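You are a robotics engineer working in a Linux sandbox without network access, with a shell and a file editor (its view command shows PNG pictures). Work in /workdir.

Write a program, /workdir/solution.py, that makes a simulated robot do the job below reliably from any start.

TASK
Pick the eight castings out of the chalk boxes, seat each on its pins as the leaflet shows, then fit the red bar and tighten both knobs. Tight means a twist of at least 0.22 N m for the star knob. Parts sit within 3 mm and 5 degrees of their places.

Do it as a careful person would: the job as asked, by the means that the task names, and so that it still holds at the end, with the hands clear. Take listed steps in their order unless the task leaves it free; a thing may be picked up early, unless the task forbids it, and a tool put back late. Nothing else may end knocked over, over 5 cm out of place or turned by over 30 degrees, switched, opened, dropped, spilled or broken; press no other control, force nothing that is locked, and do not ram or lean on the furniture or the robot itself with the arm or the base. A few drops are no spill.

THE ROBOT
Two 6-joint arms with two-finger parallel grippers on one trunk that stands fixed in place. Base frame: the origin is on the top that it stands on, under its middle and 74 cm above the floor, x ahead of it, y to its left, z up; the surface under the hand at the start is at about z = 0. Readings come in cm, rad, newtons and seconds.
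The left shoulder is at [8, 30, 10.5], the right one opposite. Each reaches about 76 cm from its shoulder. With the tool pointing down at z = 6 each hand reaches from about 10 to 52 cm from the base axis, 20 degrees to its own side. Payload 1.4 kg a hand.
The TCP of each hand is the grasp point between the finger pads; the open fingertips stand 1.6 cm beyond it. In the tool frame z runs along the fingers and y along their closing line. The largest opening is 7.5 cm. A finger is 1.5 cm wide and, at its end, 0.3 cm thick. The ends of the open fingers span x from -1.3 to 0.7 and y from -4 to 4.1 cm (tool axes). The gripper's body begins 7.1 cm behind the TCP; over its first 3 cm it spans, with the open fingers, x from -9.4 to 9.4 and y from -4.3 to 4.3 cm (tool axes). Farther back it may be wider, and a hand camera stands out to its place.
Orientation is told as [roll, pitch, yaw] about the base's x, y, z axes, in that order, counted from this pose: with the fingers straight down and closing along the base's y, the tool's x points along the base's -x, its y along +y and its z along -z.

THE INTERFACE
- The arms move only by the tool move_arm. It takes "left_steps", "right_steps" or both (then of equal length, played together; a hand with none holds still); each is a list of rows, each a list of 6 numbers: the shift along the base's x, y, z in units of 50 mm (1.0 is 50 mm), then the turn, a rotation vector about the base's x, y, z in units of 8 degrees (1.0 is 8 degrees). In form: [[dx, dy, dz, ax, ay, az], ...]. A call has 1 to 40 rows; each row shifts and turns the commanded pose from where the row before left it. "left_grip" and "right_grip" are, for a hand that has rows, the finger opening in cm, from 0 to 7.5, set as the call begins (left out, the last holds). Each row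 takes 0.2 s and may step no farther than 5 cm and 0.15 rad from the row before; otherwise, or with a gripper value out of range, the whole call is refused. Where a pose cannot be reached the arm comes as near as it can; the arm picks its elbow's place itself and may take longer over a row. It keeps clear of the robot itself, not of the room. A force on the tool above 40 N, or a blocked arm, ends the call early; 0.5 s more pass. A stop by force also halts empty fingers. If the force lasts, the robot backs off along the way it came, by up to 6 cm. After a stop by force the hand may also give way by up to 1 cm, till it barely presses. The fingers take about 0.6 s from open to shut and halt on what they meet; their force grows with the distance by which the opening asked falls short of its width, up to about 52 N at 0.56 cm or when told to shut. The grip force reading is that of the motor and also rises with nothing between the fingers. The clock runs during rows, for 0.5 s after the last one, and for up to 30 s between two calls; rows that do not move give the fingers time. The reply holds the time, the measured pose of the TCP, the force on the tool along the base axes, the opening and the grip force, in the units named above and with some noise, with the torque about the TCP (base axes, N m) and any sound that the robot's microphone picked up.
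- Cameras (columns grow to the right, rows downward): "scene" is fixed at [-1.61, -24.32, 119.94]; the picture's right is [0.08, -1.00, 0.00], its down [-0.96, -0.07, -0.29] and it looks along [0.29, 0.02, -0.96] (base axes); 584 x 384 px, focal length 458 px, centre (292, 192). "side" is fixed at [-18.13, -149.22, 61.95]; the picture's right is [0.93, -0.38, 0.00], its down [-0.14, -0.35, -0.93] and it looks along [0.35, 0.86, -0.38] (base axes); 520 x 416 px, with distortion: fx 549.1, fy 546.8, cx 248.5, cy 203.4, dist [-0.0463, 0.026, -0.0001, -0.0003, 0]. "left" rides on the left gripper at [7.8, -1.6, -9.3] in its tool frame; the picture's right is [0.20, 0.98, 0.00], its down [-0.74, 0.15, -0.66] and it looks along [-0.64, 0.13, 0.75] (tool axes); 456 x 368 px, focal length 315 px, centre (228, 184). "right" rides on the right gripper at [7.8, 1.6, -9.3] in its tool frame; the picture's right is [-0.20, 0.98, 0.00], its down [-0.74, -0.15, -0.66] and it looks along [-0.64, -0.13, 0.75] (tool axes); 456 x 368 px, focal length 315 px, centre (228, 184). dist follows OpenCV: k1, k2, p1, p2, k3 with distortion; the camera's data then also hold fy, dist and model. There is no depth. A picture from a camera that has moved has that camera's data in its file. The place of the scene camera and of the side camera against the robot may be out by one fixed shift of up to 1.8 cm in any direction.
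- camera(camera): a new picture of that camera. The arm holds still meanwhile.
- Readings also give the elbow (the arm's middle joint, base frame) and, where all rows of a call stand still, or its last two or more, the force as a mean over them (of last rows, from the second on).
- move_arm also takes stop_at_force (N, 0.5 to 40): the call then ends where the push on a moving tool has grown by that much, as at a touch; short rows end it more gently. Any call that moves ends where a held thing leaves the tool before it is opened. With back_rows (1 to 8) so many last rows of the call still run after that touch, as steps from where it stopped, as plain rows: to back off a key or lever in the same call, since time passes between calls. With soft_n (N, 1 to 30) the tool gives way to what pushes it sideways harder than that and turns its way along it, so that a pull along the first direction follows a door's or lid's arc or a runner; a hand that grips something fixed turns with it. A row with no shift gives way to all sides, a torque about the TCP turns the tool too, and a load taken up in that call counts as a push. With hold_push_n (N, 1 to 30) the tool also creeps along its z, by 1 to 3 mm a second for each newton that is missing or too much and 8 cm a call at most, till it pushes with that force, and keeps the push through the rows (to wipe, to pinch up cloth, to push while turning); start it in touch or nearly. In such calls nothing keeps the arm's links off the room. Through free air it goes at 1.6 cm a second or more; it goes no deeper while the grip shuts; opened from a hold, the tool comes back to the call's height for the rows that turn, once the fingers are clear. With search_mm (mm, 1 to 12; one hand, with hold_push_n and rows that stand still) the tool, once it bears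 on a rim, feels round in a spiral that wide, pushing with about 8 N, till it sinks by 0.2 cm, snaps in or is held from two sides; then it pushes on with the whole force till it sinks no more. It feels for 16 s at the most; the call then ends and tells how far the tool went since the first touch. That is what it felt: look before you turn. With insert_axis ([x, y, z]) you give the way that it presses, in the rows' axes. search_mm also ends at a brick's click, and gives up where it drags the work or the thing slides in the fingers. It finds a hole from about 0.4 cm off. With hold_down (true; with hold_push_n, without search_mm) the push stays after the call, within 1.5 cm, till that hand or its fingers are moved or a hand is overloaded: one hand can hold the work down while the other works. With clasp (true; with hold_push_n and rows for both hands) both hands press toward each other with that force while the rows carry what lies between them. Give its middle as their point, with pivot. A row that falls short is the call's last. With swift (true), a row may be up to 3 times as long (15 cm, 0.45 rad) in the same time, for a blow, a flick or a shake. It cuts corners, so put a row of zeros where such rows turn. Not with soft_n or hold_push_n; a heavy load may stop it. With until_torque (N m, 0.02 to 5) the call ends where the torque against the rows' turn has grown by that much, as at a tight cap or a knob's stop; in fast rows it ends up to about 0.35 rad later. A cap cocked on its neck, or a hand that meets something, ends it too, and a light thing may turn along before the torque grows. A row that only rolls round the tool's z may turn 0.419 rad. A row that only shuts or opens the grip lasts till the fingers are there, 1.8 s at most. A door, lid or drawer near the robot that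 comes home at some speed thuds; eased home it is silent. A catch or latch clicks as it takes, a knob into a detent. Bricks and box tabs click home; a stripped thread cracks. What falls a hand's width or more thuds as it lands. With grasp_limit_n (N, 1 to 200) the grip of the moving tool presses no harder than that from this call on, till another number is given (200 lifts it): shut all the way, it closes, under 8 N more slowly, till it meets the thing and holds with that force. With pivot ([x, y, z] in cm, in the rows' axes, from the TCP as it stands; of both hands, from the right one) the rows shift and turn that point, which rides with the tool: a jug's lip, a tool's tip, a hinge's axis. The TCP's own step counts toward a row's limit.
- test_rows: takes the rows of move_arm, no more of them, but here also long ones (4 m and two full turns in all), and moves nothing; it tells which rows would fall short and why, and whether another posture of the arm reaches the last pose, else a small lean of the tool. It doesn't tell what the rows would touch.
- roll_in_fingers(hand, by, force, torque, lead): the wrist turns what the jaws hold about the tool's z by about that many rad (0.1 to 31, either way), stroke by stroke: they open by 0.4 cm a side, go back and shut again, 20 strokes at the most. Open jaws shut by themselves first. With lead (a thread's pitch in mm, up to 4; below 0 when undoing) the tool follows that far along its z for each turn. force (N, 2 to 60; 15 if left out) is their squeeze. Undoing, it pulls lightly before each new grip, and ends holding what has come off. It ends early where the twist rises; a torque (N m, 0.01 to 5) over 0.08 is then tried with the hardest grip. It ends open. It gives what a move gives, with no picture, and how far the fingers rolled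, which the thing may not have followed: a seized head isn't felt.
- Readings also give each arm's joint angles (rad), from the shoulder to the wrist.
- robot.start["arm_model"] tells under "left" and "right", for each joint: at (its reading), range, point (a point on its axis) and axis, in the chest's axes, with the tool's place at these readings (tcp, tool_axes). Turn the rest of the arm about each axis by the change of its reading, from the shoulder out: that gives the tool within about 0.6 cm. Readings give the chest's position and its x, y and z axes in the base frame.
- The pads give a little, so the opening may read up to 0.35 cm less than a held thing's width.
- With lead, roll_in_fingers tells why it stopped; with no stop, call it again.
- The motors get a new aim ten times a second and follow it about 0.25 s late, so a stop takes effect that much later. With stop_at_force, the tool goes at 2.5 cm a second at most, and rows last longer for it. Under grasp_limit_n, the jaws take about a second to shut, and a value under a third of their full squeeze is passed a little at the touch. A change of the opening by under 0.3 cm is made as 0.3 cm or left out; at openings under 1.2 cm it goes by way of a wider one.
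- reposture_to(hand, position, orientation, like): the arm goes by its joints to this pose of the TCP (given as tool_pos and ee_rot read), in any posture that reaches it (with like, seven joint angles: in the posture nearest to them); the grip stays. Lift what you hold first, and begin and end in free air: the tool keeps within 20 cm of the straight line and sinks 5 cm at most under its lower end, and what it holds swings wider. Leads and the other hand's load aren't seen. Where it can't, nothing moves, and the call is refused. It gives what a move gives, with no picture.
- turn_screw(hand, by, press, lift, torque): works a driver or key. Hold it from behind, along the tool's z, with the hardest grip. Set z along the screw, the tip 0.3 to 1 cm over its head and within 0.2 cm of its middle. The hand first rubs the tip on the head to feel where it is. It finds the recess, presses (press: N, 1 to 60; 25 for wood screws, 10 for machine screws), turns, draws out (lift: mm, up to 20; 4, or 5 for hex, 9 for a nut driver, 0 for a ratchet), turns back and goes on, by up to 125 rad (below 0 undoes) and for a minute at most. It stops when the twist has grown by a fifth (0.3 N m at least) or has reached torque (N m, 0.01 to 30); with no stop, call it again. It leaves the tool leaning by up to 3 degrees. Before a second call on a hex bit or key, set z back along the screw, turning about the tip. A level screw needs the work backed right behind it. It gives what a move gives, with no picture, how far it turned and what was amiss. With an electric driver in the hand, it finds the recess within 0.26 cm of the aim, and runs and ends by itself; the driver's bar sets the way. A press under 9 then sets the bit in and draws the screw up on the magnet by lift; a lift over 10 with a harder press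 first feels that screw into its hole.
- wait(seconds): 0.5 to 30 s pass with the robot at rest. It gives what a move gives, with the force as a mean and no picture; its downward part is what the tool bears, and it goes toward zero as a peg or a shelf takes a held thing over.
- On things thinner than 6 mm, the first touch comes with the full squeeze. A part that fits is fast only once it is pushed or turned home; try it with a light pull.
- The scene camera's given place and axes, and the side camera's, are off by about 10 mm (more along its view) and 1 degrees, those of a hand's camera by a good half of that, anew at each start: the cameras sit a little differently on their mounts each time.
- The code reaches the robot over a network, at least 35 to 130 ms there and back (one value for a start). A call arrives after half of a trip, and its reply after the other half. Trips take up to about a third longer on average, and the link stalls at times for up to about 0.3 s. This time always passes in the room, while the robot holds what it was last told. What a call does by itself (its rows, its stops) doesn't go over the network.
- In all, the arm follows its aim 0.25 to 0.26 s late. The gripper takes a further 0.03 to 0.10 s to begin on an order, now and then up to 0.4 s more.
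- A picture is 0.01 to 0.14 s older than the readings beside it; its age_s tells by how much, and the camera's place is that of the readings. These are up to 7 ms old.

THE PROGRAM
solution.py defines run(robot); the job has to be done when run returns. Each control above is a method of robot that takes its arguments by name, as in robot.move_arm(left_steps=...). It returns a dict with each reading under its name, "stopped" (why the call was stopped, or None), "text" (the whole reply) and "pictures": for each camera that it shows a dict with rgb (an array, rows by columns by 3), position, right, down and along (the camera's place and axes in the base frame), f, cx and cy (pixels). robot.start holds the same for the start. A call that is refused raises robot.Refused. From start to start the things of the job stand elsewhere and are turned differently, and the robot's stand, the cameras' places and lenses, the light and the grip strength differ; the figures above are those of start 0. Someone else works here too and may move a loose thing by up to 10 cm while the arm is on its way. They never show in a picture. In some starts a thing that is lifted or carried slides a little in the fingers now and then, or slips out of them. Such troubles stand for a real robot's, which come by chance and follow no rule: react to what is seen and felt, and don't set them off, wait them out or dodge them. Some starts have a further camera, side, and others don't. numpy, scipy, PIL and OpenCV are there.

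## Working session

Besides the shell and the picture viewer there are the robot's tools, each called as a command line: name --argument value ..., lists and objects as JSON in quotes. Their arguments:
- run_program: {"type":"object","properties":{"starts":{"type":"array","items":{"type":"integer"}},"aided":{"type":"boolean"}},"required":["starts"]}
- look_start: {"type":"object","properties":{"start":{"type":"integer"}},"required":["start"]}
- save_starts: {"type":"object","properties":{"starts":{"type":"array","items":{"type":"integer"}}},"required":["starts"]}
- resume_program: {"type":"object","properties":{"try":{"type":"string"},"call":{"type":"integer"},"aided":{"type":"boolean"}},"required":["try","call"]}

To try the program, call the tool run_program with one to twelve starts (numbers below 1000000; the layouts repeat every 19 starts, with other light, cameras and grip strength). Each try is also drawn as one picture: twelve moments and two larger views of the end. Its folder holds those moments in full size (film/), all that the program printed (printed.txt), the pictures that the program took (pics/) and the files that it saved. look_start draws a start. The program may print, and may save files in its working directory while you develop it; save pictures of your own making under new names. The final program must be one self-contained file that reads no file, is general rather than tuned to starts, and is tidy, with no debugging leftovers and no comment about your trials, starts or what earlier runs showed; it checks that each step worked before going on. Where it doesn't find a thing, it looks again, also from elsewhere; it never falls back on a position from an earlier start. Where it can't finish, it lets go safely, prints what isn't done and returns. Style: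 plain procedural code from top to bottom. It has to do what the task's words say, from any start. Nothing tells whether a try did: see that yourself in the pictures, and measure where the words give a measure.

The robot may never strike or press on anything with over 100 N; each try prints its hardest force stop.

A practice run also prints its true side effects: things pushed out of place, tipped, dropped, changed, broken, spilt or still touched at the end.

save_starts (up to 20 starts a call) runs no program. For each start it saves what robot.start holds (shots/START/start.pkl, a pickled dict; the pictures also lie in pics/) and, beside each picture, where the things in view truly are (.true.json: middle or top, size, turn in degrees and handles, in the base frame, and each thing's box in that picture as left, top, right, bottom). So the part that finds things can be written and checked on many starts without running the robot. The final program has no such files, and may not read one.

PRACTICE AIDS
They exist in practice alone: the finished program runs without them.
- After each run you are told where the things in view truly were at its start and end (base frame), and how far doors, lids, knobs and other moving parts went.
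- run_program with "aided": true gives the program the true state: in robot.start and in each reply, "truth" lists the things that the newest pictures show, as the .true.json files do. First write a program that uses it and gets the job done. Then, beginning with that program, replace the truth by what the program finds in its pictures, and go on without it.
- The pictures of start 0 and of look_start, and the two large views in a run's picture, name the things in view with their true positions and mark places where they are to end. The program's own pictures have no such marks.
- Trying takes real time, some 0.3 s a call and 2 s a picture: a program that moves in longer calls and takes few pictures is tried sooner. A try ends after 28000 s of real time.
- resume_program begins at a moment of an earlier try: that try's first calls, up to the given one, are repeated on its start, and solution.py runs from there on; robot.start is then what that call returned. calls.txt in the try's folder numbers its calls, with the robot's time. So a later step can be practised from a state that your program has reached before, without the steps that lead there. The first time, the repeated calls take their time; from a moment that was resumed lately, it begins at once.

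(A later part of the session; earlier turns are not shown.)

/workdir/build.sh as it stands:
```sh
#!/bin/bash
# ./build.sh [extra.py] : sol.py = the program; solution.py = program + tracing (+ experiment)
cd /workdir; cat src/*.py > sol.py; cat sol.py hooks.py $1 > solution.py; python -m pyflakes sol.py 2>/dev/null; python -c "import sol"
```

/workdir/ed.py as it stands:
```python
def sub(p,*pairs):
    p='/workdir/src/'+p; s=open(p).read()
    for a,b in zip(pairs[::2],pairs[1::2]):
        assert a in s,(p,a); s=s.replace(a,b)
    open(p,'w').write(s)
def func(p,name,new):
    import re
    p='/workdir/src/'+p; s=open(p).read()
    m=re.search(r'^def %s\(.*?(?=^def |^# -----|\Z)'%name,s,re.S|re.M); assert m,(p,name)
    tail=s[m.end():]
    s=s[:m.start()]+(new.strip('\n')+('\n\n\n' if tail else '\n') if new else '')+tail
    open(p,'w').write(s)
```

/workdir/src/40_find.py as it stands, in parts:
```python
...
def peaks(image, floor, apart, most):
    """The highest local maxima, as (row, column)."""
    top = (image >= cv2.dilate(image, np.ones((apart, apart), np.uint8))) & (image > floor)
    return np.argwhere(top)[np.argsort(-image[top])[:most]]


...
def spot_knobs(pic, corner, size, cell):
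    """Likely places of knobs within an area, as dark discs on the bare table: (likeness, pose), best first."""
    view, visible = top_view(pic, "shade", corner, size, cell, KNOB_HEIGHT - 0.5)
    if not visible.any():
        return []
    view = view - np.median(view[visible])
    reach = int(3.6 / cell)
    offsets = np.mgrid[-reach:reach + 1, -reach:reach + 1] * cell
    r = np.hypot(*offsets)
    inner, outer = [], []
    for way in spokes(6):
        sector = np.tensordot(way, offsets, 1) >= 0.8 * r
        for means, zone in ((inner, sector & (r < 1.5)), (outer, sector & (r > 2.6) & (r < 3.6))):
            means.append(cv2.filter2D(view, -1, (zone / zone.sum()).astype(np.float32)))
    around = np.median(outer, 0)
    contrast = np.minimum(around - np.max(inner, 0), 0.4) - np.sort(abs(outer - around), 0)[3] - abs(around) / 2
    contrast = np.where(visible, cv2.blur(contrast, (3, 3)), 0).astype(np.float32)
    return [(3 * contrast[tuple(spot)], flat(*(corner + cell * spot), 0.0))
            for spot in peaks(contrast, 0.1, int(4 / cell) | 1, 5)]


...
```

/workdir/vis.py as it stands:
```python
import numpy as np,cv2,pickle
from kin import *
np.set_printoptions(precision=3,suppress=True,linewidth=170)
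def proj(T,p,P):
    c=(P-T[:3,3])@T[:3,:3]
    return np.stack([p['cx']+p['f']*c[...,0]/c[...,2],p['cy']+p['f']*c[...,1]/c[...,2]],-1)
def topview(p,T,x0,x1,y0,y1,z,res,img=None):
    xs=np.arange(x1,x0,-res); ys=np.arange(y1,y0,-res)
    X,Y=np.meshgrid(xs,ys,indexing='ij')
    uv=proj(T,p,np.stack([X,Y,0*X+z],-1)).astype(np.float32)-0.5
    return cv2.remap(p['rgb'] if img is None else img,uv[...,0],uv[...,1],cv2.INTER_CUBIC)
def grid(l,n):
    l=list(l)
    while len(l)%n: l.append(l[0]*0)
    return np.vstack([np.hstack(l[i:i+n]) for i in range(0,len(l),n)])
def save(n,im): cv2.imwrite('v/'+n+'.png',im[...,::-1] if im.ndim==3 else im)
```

```bash
cd /workdir && cat src/80_handle.py src/90_run.py; cat dv.py
```

```text
# ---------------------------------------------------------------- taking, carrying and setting down

def pick(job, arm, name, grip):
    """Takes a thing that has just been seen. Returns its pose in the tool's frame, or None."""
    model = job["models"][name]
    on_thing, width = model["grips"][grip], model["widths"][grip]
    tips = np.array([(0, way * width / 2, TIP) for way in (-1, 1)])
    over = model["relief"][:, 2].max() + 0.5 - apply(on_thing, tips)[:, 2].min()
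    draw_maps(job)
    if not travel(job, arm, backed(job["places"][name] @ on_thing, over + 2.0)):
        return None
    for rise, opening in ((over, OPEN), (0.0, min(OPEN, width + 2.0))):
        if abs(arm["gap"] - OPEN) > 0.5:
            set_fingers(job, arm, OPEN)
        pic = look(job, arm)
        fit = match_near(pic, model, job["places"][name], 1.5 if rise else 0.6, 6 * DEG, ON_TABLE)
        if not convincing(fit):
            slide(job, arm, backed(pic["tool"], 2.0), 2.0)
            return None
        note_sighting(job, pic, name, fit)
        if not rise:
            set_fingers(job, arm, opening)
        goal = backed(job["places"][name] @ on_thing, rise)
        slide(job, arm, goal, 0.8)
        settle(job, arm, goal, tips, 0.25 if rise else 0.18, 2)
    tool = tool_of(job, arm)
    set_fingers(job, arm, 0.0)
    held = inv(tool) @ job["places"][name]
    held = shift(y=inv(on_thing)[1, 3] - held[1, 3]) @ held
    if not width - 0.8 < arm["gap"] < width + 0.8:
        release(job, arm, width + 2.0, over + 1.0)
        return None
    forget(job, name)
    draw_maps(job)
    arm["load"] = apply(held, model["relief"][::23] * [1, 1, 0])
    slide(job, arm, backed(tool, 4.0), 1.0)
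    return held


def release(job, arm, opening, rise):
    """Opens the fingers and draws them straight back."""
    tool = tool_of(job, arm)
    set_fingers(job, arm, min(OPEN, opening))
    arm["load"] = np.zeros((0, 3))
    slide(job, arm, backed(tool, rise), 0.8)


def check_hold(job, arm, pic, model, held):
    """The thing's pose in the tool's frame as this picture shows it; None if it isn't there as expected."""
    if arm["gap"] < 0.6:
        return None
    fit = match_near(pic, model, pic["tool"] @ held, 0.5, 8 * DEG, IN_HAND)
    return inv(pic["tool"]) @ fit["pose"] if fit["match"] > 0.6 else None


def set_down(job, arm, name, held, spot):
    """Lays the held thing on the table."""
    model = job["models"][name]
    travel(job, arm, backed(spot @ inv(held), 3.5))
    seen = check_hold(job, arm, look(job, arm), model, held)
    held = held if seen is None else seen
    goal = shift(z=0.1) @ spot @ inv(held)
    for rise in (1.4, 0.0):
        slide(job, arm, backed(goal, rise), 0.5, touching=not rise)
    place = levelled(tool_of(job, arm) @ held, 0.0)
    release(job, arm, arm["gap"] + 2.0, 4.0)
    claim(job, name, place)


def line_up(job, arm, model, held, nest, rise, tolerance, tries):
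    """Brings the held thing to this height over its nest, by sight. Returns its hold and its misses."""
    for attempt in range(tries + 1):
        pic = look(job, arm)
        jig = see_jig(job, pic)
        held = check_hold(job, arm, pic, model, held)
        if held is None:
            return None, None
        goal = jig @ shift(z=rise) @ nest
        misses = apply(pic["tool"] @ held, model["marks"]) - apply(goal, model["marks"])
        if attempt == tries or (norm(misses[:, :2], axis=1).max() < tolerance and abs(misses[:, 2]).max() < 0.3):
            return held, misses
        slide(job, arm, goal @ inv(held), 0.6)
        settle(job, arm, goal @ inv(held), apply(held, model["marks"]), tolerance, 2)


def seat(job, arm, name, held, turned):
    """Lowers a held casting onto its pins and lets go. False if it is still in the hand."""
    model = job["models"][name]
    nest = model["nest"] @ turn(z=turned)
    travel(job, arm, jig_of(job["belief"]) @ shift(z=model["entry"] + 1.5) @ nest @ inv(held))
    for _ in range(3):
        held, misses = line_up(job, arm, model, held, nest, model["entry"] + 0.45, 0.13, 5)
        if held is None:
            return False
        above = tool_of(job, arm) @ held
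        above[:3, 3] -= misses.mean(0)
        for rise in (2.0, 1.0, 0.0):
            goal = shift(z=rise - model["entry"] - 0.45) @ above @ inv(held)
            slide(job, arm, goal, 0.4, touching=True)
            if tool_of(job, arm)[2, 3] > goal[2, 3] + 0.5:
                break
        else:
            release(job, arm, arm["gap"] + 1.1, 4.2)
            return True
        slide(job, arm, above @ inv(held), 0.6)
    return False


def seated(job, arm, name):
    """Whether a casting lies in its nest, as the hand's camera sees it."""
    model = job["models"][name]
    set_fingers(job, arm, OPEN)
    pic = look(job, arm)
    nest = see_jig(job, pic) @ model["nest"]
    fit = match_near(pic, model, nest, 0.25, 0, ON_TABLE)
    return convincing(fit) and norm(apply(fit["pose"], model["marks"]) - apply(nest, model["marks"]), axis=1).max() < 0.3


def load_casting(job, name):
    for _ in range(8):
        if not find(job, name):
            return False
        plan = plan_move(job, name)
        if plan is None:
            return False
        arm = job["arms"][plan["side"]]
        held = pick(job, arm, name, plan["grip"])
        if held is None:
            continue
        if plan["spot"] is not None:
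            set_down(job, arm, name, held, plan["spot"])
        elif seat(job, arm, name, held, plan["turn"]) and seated(job, arm, name):
            job["places"][name] = jig_of(job["belief"]) @ job["models"][name]["nest"]
            job["done"].add(name)
            job["sure"].add(name)
            return True
        else:
            return False
    return False

# ---------------------------------------------------------------- the job

def new_job(robot):
    models = {name: casting_model(name) for name in NESTS}
    models.update({"red bar": bar_model(), "left knob": knob_model(1), "right knob": knob_model(-1)})
    return {"robot": robot, "arms": {side: new_arm(robot.start, side) for side in SIDES}, "models": models,
            "outlines": jig_map(), "jig relief": jig_relief(), "belief": np.zeros(len(DOUBT)),
            "doubt": np.diag(DOUBT ** 2), "scene fix": np.eye(4), "jig seen": False, "leaflet": None,
            "places": {}, "sure": set(), "done": set(), "dead ends": [], "bare": np.zeros(MAP[1], bool)}


def get_bearings(job):
    """Parks the arms, finds the jig and the leaflet, calibrates both arms, and surveys the table."""
    draw_maps(job)
    for arm in job["arms"].values():
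        drive(job, arm, joint_path(arm["q"], TUCKED + [arm["q"][0], 0, 0, 0, 0, 0], 0.0, 5.0), rest=0)
        park(job, arm, AWAY)
    pic = scene_picture(job)
    score, rough = spot_rectangle(pic, "blue", PLATE_HALF, PLATE_TOP)
    if score < 0.2:
        return False
    job["belief"][JIG_AT] = *rough[:2, 3], yaw_of(rough), PLATE_TOP
    job["jig seen"], job["leaflet"] = True, spot_leaflet(pic, rough)
    draw_maps(job)
    for side in sorted(SIDES, key=lambda side: -norm(rough[:2, 3] - BASE[side])):
        if not calibrate(job, job["arms"][side], 5 if norm(rough[:2, 3] - BASE[side]) < 48 else 3):
            return False
    job["scene fix"] = shift(*(jig_of(job["belief"]) - rough)[:2, 3])
    pic["pose"] = job["scene fix"] @ pic["given"]
    job["leaflet"] = spot_leaflet(pic, jig_of(job["belief"]))
    survey(job, pic)
    return True


def run(robot):
    job = new_job(robot)
    if not get_bearings(job):
        print("Not done: the jig was not found.")
        return
    for name in NESTS:
        if not load_casting(job, name):
            print("Not done:", name)
            return
from sol import *
import pickle,glob,sys
from vis import save,grid
np.set_printoptions(precision=2,suppress=True,linewidth=200)
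M={n:casting_model(n) for n in NESTS}; M['bar']=M['red bar']=bar_model(); M['knob']=M['left knob']=knob_model(1); M['right knob']=knob_model(-1)
def rundir(r): return glob.glob('/workdir/runs/%03d_*'%int(r))[0]
def load(r,n):
    d=pickle.load(open(rundir(r)+'/d/%03d.pkl'%n,'rb')); p=prepared(d); p.update(d)
    if 'tool' in d: p['hidden']=finger_mask(p,p['tool'],p['gap'])
    return p
def fits(r):
    out=[]
    try:
        with open(rundir(r)+'/d/fits.pkl','rb') as f:
            while True: out.append(pickle.load(f))
    except (EOFError,FileNotFoundError): return out
def draw(p,z=2,fl=()):
    im=cv2.resize(p['rgb'],None,fx=z,fy=z,interpolation=cv2.INTER_CUBIC)
    cv2.drawContours(im,cv2.findContours((cv2.resize(p['hidden'],None,fx=z,fy=z)>.5).astype(np.uint8),cv2.RETR_LIST,cv2.CHAIN_APPROX_NONE)[0],-1,(80,80,255),1)
    for m,T,c in fl:
        for u in project(p,T,edges_of(m,p,T)[:,0]): cv2.circle(im,(int(u[0]*z*4),int(u[1]*z*4)),3,c,-1,cv2.LINE_AA,2)
    cv2.putText(im,str(p.get('n','')),(5,20),0,.7,(255,255,0),2); return im
if __name__=='__main__':
    r=sys.argv[1]; F=fits(r); ims=[]; ns=[int(a) for a in sys.argv[2:]]; z=2 if len(ns)<=4 else 1.35
    for n in ns:
        p=load(r,n); f=[x for x in F if x[0]==n]; f=sorted(f,key=lambda x:-x[4])[:1] if len(f)>3 else f[-1:]
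        ims.append(draw(p,z,[(M[x[1]],p['pose']@x[3],(0,255,0)) for x in f]))
    H=max(i.shape[0] for i in ims);W=max(i.shape[1] for i in ims)
    save('a',grid([np.pad(i,((0,H-i.shape[0]),(0,W-i.shape[1]),(0,0))) for i in ims],min(len(ims),2 if len(ns)<=4 else 3)))
```

```bash
cd /workdir && python - <<'E'
from ed import *
sub('40_find.py','''            for spot in peaks(contrast, 0.1, int(4 / cell) | 1, 5)]''','''            for spot in peaks(contrast, 0.1, int(4 / cell) | 1, 8)]''',
'''    contrast = np.where(visible, cv2.blur(contrast, (3, 3)), 0).astype(np.float32)''','''    visible[[0, 1, 2, -3, -2, -1]] = visible[:, [0, 1, 2, -3, -2, -1]] = False
    contrast = np.where(visible, cv2.blur(contrast, (3, 3)), 0).astype(np.float32)''')
E
./build.sh; ls runs
```

```text
002_start10
003_start10
004_start10
005_start10
006_start10
```

View /workdir/start0/pics/000_scene.png

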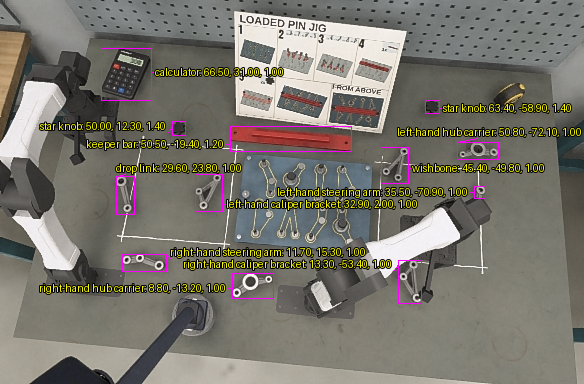

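run_program --starts '[10,3,7]'

```text
start 10: the program ran to its end; ended at 464 s after 311 calls; force stops 1, the hardest at 40 N; side effects: none; picture: runs/007_start10/film.png
truly, at the start (base frame, cm): left-hand steering arm middle [46.4, -68.1, 1.0], turned 18.0 degrees; right-hand hub carrier middle [28.6, 11.3, 1.0], turned -111.0 degrees; drop link middle [16.4, 2.1, 1.0], turned 173.0 degrees; right-hand caliper bracket middle [11.0, -47.9, 1.0], turned 141.0 degrees; left-hand caliper bracket middle [27.2, -2.0, 1.0], turned 145.0 degrees; wishbone middle [30.0, -55.9, 1.0], turned -117.0 degrees; right-hand steering arm middle [38.6, 25.4, 1.0], turned -177.0 degrees; left-hand hub carrier middle [16.7, -67.1, 1.0], turned 99.0 degrees; keeper bar middle [49.8, -35.8, 1.2], turned -91.0 degrees; star knob middle [50.0, -3.4, 1.4], turned -148.0 degrees; star knob middle [24.9, -46.4, 1.4], turned -97.0 degrees; calculator middle [66.5, 31.0, 1.0], turned -102.0 degrees
truly, at the end (base frame, cm): left-hand steering arm middle [37.7, -14.2, 2.8], turned -91.0 degrees; right-hand hub carrier middle [37.6, -21.4, 2.8], turned -89.0 degrees; drop link middle [9.6, -14.7, 1.0], turned 76.0 degrees; right-hand caliper bracket middle [11.0, -47.9, 1.0], turned 141.0 degrees; left-hand caliper bracket middle [27.2, -2.0, 1.0], turned 145.0 degrees; wishbone middle [30.0, -55.9, 1.0], turned -117.0 degrees; right-hand steering arm middle [38.6, 25.4, 1.0], turned -177.0 degrees; left-hand hub carrier middle [16.7, -67.1, 1.0], turned 99.0 degrees; keeper bar middle [49.8, -35.8, 1.2], turned -91.0 degrees; star knob middle [50.0, -3.4, 1.4], turned -148.0 degrees; star knob middle [24.9, -46.4, 1.4], turned -97.0 degrees; rubber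 mallet middle [68.5, 89.0, 2.9], turned -82.0 degrees; calculator middle [66.5, 31.0, 1.0], turned -102.0 degrees
.2   drive l 20 err [39.7  10.91  1.01] dq [-51.65  70.45 -91.51   3.49  11.39  32.39] F [-1.0, -2.2, -0.5] gap 7.49
 301  457.2   look #77 <46.41 58.44 17.90 yaw 23.7 tilt 25.0>
 301  457.2   recognise   drop link [14.  54.   1.5] 17
 301  457.2   => False
 302  458.2   TEXT left hand out of reach, approached as far as the arm can: row 1 (row 1: the arm can't take that pose from this posture; short by 4.4 cm and 0.035 rad)
 302  458.2   drive l 15 err [21.6  11.06  1.03] dq [ -9.87  55.11 -81.96  11.9    4.44 -10.06] F [-0.6, 0.0, 0.2] gap 7.49
 303  458.2   look #78 <46.45 58.42 17.92 yaw 23.7 tilt 25.1>
 303  458.2   recognise   drop link [32.  54.   1.5] 17
 303  458.2   => False
 304  459.3   TEXT left hand out of reach, approached as far as the arm can: row 1 (row 1: the arm can't take that pose from this posture; short by 4.5 cm and 0.07 rad)
 304  459.3   drive l 13 err [ 7.21 10.33  2.95] dq [  4.18  37.61 -66.98  24.53   4.43 -10.01] F [-0.6, -0.3, -0.1] gap 7.49
 305  459.3   look #79 <46.44 58.45 17.92 yaw 23.7 tilt 25.1>
 305  459.3   recognise   drop link [50.  54.   1.5] 17
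 305  459.3   => False
 306  461.0   TEXT left hand out of reach, approached as far as the arm can: row 1 (row 1: the arm can't take that pose from this posture; short by 3.9 cm and 0.052 rad)
 306  461.0   drive l 14 err [34.25 -3.94  1.02] dq [-46.36  37.86 -61.84   9.13   4.42 -10.07] F [-0.9, 0.0, 0.1] gap 7.49
 307  461.0   look #80 <46.42 58.48 17.91 yaw 23.7 tilt 25.1>
 307  461.0   recognise   drop link [14.  72.   1.5] 17
 307  461.0   => False
 308  462.1   TEXT left hand out of reach, approached as far as the arm can: row 1 (row 1: the arm can't take that pose from this posture; short by 4.5 cm and 0.122 rad)
 308  462.1   drive l 14 err [21.   -3.16  2.93] dq [-25.53  38.56 -67.56  24.02   4.36 -10.08] F [0.0, -0.1, 1.1] gap 7.49
 309  462.1   look #81 <46.55 58.38 17.90 yaw 23.6 tilt 25.2>
 309  462.1   recognise   drop link [32.  72.   1.5] 17
 309  462.1   => False
 310  463.7   TEXT left hand out of reach, approached as far as the arm can: row 1 (row 1: the arm can't take that pose from this posture; short by 3.9 cm and 0.105 rad)
 310  463.7   drive l 6 err [ 7.18 -3.55  0.98] dq [-11.05  11.84 -23.38   6.54   4.32 -10.08] F [-0.9, -0.5, 0.8] gap 7.49
 311  463.7   look #82 <46.66 58.40 17.90 yaw 23.5 tilt 25.3>
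 311  463.7   recognise   drop link [50.  72.   1.5] 17
 311  463.7   => False
 311  463.7 => False
Not done: drop link
 311  463.7 END real 760

start 3: the program ran to its end; ended at 850 s after 487 calls; force stops 0; side effects: none; picture: runs/007_start3/film.png
truly, at the start (base frame, cm): left-hand steering arm middle [57.3, -21.1, 1.0], turned -175.0 degrees; right-hand hub carrier middle [9.7, 11.4, 1.0], turned -149.0 degrees; drop link middle [47.5, 49.7, 1.0], turned 154.0 degrees; right-hand caliper bracket middle [17.5, -13.2, 1.0], turned -105.0 degrees; left-hand caliper bracket middle [32.6, 39.1, 1.0], turned -64.0 degrees; wishbone middle [46.8, -28.8, 1.0], turned 161.0 degrees; right-hand steering arm middle [22.9, 60.3, 1.0], turned 21.0 degrees; left-hand hub carrier middle [35.5, -15.5, 1.0], turned 138.0 degrees; keeper bar middle [48.9, 16.1, 1.2], turned -85.0 degrees; star knob middle [37.4, 54.6, 1.4], turned 3.0 degrees; star knob middle [47.1, -7.4, 1.4], turned 49.0 degrees; pin jig leaflet middle [64.6, 12.6, 13.3], turned -92.0 degrees; tape measure middle [68.5, -46.0, 3.3], turned -60.0 degrees
truly, at the end (base frame, cm): left-hand steering arm middle [37.7, 20.7, 2.8], turned -90.0 degrees; right-hand hub carrier middle [37.6, 13.6, 2.8], turned -90.0 degrees; drop link middle [37.7, 6.4, 2.8], turned -90.0 degrees; right-hand caliper bracket middle [37.7, -0.8, 2.8], turned -90.0 degrees; left-hand caliper bracket middle [26.3, 20.8, 2.8], turned 90.0 degrees; wishbone middle [26.6, 13.6, 2.8], turned 91.0 degrees; right-hand steering arm middle [13.0, 42.2, 1.0], turned 107.0 degrees; left-hand hub carrier middle [35.5, -15.5, 1.0], turned 138.0 degrees; keeper bar middle [48.9, 16.1, 1.2], turned -85.0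 degrees; star knob middle [37.4, 54.6, 1.4], turned 3.0 degrees; star knob middle [47.1, -7.4, 1.4], turned 49.0 degrees
 -1.47 -0.68] F [2.2, -1.4, 2.0] gap 7.47
 479  831.9   TEXT left hand out of reach, approached as far as the arm can: row 1 (row 1: the arm would meet the robot's body; short by 2.1 cm and 0.14 rad)
 479  831.9   drive l 19 err [-41.09  24.45  -5.93] dq [ 64.63 -30.33  78.91  -3.52  48.41 -49.95] F [1.0, 0.1, -0.1] gap 7.51
 480  831.9   look #131 <-0.50 45.02 10.95 yaw -16.8 tilt 57.1>
 480  831.9   recognise   near steering arm [50.  18.   1.5] 17
 480  831.9   => False
 481  832.9   TEXT left hand out of reach, approached as far as the arm can: row 1 (row 1: the arm would meet the robot's body; short by 4.5 cm and 0.122 rad)
 481  832.9   drive l 12 err [-16.41 -12.77  -8.47] dq [-12.27  -9.05  57.75  -0.33  44.69   0.07] F [1.1, -0.9, -0.8] gap 7.51
 482  840.6   drive r 23 err [0.01 0.1  0.56] dq [ 0.02 -0.67  0.12 -0.44  0.06  0.3 ] F [-1.0, -3.3, -0.7] gap 7.47
 483  840.6   look #132 <16.44 19.21 14.69 yaw 98.5 tilt 30.8>
 483  840.6   recognise   near steering arm [14.  36.   1.5] 17
 483  840.6     match near steering arm 0.95 seen 1.00 d [-0.53 -0.57  2.06] [0.07 1.22 0.57]
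 483  840.6     match near steering arm 0.64 seen 1.00 d [ 0.29 -0.08 -0.52] [-0.08 -0.44  0.21]
 483  840.6     match near steering arm 0.81 seen 0.70 d [0.35 0.49 1.89] [-0.03 -0.64  0.3 ]
 483  840.6     match near steering arm 0.53 seen 1.00 d [-0.41 -0.35  1.51] [-0.15 -0.07 -0.05]
 483  840.6   => True
 483  840.6 => True
 483  840.6 plan near steering arm <12.79 43.61 0.12 yaw -164.3 tilt 0.0> {side=left grip=14 spot=None turn=0.00} lean 8 cost 0.2
 483  840.6 pick  left near steering arm 14
 484  848.7   drive r 23 err [-0.02  0.13 -0.16] dq [ 0.05  0.07  0.29  0.07 -0.02 -0.35] F [2.5, -3.0, 1.9] gap 7.47
 485  849.4   TEXT left hand out of reach, approached as far as the arm can: row 1 (row 1: the arm would meet the robot's body; short by 1.8 cm and 0.122 rad)
 485  849.4   drive l 12 err [-10.97   1.43   4.8 ] dq [-14.23  19.57   7.72   9.73  56.13  25.96] F [0.1, -0.3, 0.2] gap 7.51
 486  849.4   look #133 <-0.52 45.06 10.98 yaw -16.8 tilt 57.1>
 486  849.4   match near steering arm 0.00 seen 0.11 d [0.  0.  4.9] [ 1.62 -1.37  0.  ]
 487  850.3   TEXT left hand out of reach, approached as far as the arm can: row 1 (row 1: the arm would meet the robot's body; short by 1.3 cm and 0.14 rad)
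 487  850.3   drive l 2 err [-2.97  0.68 -1.98] dq [  9.78  -3.5    6.64 -10.69   6.06 -10.73] F [1.2, -0.7, -0.4] gap 7.51
Not done: near steering arm
 487  850.3 END real 1407

start 7: the program ran to its end; ended at 94 s after 32 calls; force stops 0; side effects: none; picture: runs/007_start7/film.png
truly, at the start (base frame, cm): left-hand steering arm middle [41.1, -43.8, 1.0], turned 86.0 degrees; right-hand hub carrier middle [14.1, 14.7, 1.0], turned 118.0 degrees; drop link middle [29.8, 32.1, 1.0], turned -53.0 degrees; right-hand caliper bracket middle [23.6, -15.0, 1.0], turned 78.0 degrees; left-hand caliper bracket middle [45.0, 30.5, 1.0], turned 106.0 degrees; wishbone middle [21.7, -35.4, 1.0], turned 70.0 degrees; right-hand steering arm middle [20.7, 48.6, 1.0], turned -165.0 degrees; left-hand hub carrier middle [53.2, -26.6, 1.0], turned 3.0 degrees; keeper bar middle [47.7, 1.4, 1.2], turned -89.0 degrees; star knob middle [48.5, 38.9, 1.4], turned 92.0 degrees; star knob middle [41.2, -21.0, 1.4], turned 118.0 degrees; pin jig leaflet middle [66.4, 11.3, 13.3], turned -92.0 degrees; tape measure middle [68.5, -51.0, 3.3], turned -60.0 degrees; calculator middle [66.5, 61.0, 1.0], turned -102.0 degrees
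truly, at the end (base frame, cm): left-hand steering arm middle [41.1, -43.8, 1.0], turned 86.0 degrees; right-hand hub carrier middle [14.1, 14.7, 1.0], turned 118.0 degrees; drop link middle [29.8, 32.1, 1.0], turned -53.0 degrees; right-hand caliper bracket middle [23.6, -15.0, 1.0], turned 78.0 degrees; left-hand caliper bracket middle [45.0, 30.5, 1.0], turned 106.0 degrees; wishbone middle [21.7, -35.4, 1.0], turned 70.0 degrees; right-hand steering arm middle [20.7, 48.6, 1.0], turned -165.0 degrees; left-hand hub carrier middle [53.2, -26.6, 1.0], turned 3.0 degrees; keeper bar middle [47.7, 1.4, 1.2], turned -89.0 degrees; star knob middle [48.5, 38.9, 1.4], turned 92.0 degrees; star knob middle [41.2, -21.0, 1.4], turned 118.0 degrees; tape measure middle [68.5, -51.0, 3.3], turned -60.0 degrees
.00 yaw -151.4 tilt 0.0>', 'near steering arm': '<22.97 48.76 0.00 yaw -76.0 tilt 0.0>', 'near hub carrier': '<53.31 -26.36 0.00 yaw 92.0 tilt 0.0>', 'near caliper bracket': '<46.69 30.37 0.00 yaw -164.6 tilt 0.0>', 'far caliper bracket': '<24.96 -15.58 0.00 yaw 168.0 tilt 0.0>', 'far steering arm': '<41.83 -42.86 0.00 yaw 177.1 tilt 0.0>', 'wishbone': '<21.40 -34.72 0.00 yaw 160.0 tilt 0.0>', 'right knob': '<5.60 -64.20 0.00 yaw 0.0 tilt 0.0>', 'left knob': '<14.40 76.00 0.00 yaw 0.0 tilt 0.0>'} leaflet [[57.39 -9.82] [59.14 31.93]]
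  28   76.6 CHECKPOINT load_casting far steering arm
  28   76.6 find  far steering arm
  28   76.6   plan far steering arm <41.83 -42.86 0.00 yaw 177.1 tilt 0.0> None 
  29   89.3   drive l 19 err [-0.37 -0.66 -1.13] dq [0.22 0.17 2.18 0.27 0.11 1.78] F [1.9, -0.1, -2.0] gap 7.51
  30   92.5   drive r 10 err [-0.05 -0.05 -0.17] dq [-0.02  0.06  0.31 -0.24 -0.19  0.02] F [-5.4, 0.2, -2.7] gap 7.51
  31   92.5   look #12 <39.84 -42.26 9.49 yaw -19.7 tilt 0.2>
  31   92.5   recognise   far steering arm [ 41.83 -42.86   1.5 ] 12
  31   92.5     match far steering arm 0.99 seen 1.00 d [ 0.32 -0.82 -0.03] [-0.37  0.28 -0.78]
  31   92.5     match near steering arm 0.66 seen 1.00 d [-0.1   0.71 -0.87] [ 0.36 -0.18 -0.64]
  31   92.5     match far steering arm 0.66 seen 1.00 d [0.04 0.7  0.54] [ 0.38 -0.14 -0.63]
  31   92.5     match near steering arm 0.71 seen 1.00 d [-0.08 -0.12 -0.74] [ 0.08  0.42 -0.67]
  31   92.5     match near steering arm 0.69 seen 0.96 d [-0.03 -0.99  0.18] [-0.42  0.13 -0.57]
  31   92.5     match far caliper bracket 0.54 seen 1.00 d [-0.14  0.76 -0.34] [ 0.08 -0.19 -0.26]
  31   92.5     match wishbone 0.64 seen 1.00 d [-0.3   0.28  0.3 ] [-0.09  0.15  0.39]
  31   92.5     match near caliper bracket 0.54 seen 1.00 d [ 0.14 -0.75  0.22] [-0.11  0.22 -0.27]
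  31   92.5     match drop link 0.89 seen 0.31 d [ 0.03  0.14 -0.53] [ 0.15  0.01 -0.06]
  31   92.5     match drop link 0.65 seen 1.00 d [-0.14 -0.39 -0.5 ] [-0.32  0.2  -0.36]
  31   92.5     match near caliper bracket 0.55 seen 1.00 d [-0.05  0.7  -0.23] [ 0.09 -0.2  -0.27]
  31   92.5     match far caliper bracket 0.74 seen 0.45 d [-0.15 -0.44  1.09] [-0.02  0.16  0.52]
  31   92.5     match wishbone 0.65 seen 1.00 d [-0.21  0.45  0.2 ] [-0.02  0.17  0.4 ]
  31   92.5   => True
  31   92.5 => True
  32   92.5 scene #13
  32   92.5 plan far steering arm <40.92 -44.28 -0.31 yaw 176.2 tilt 0.0> None 
Not done: far steering arm
  32   92.5 END real 132
```

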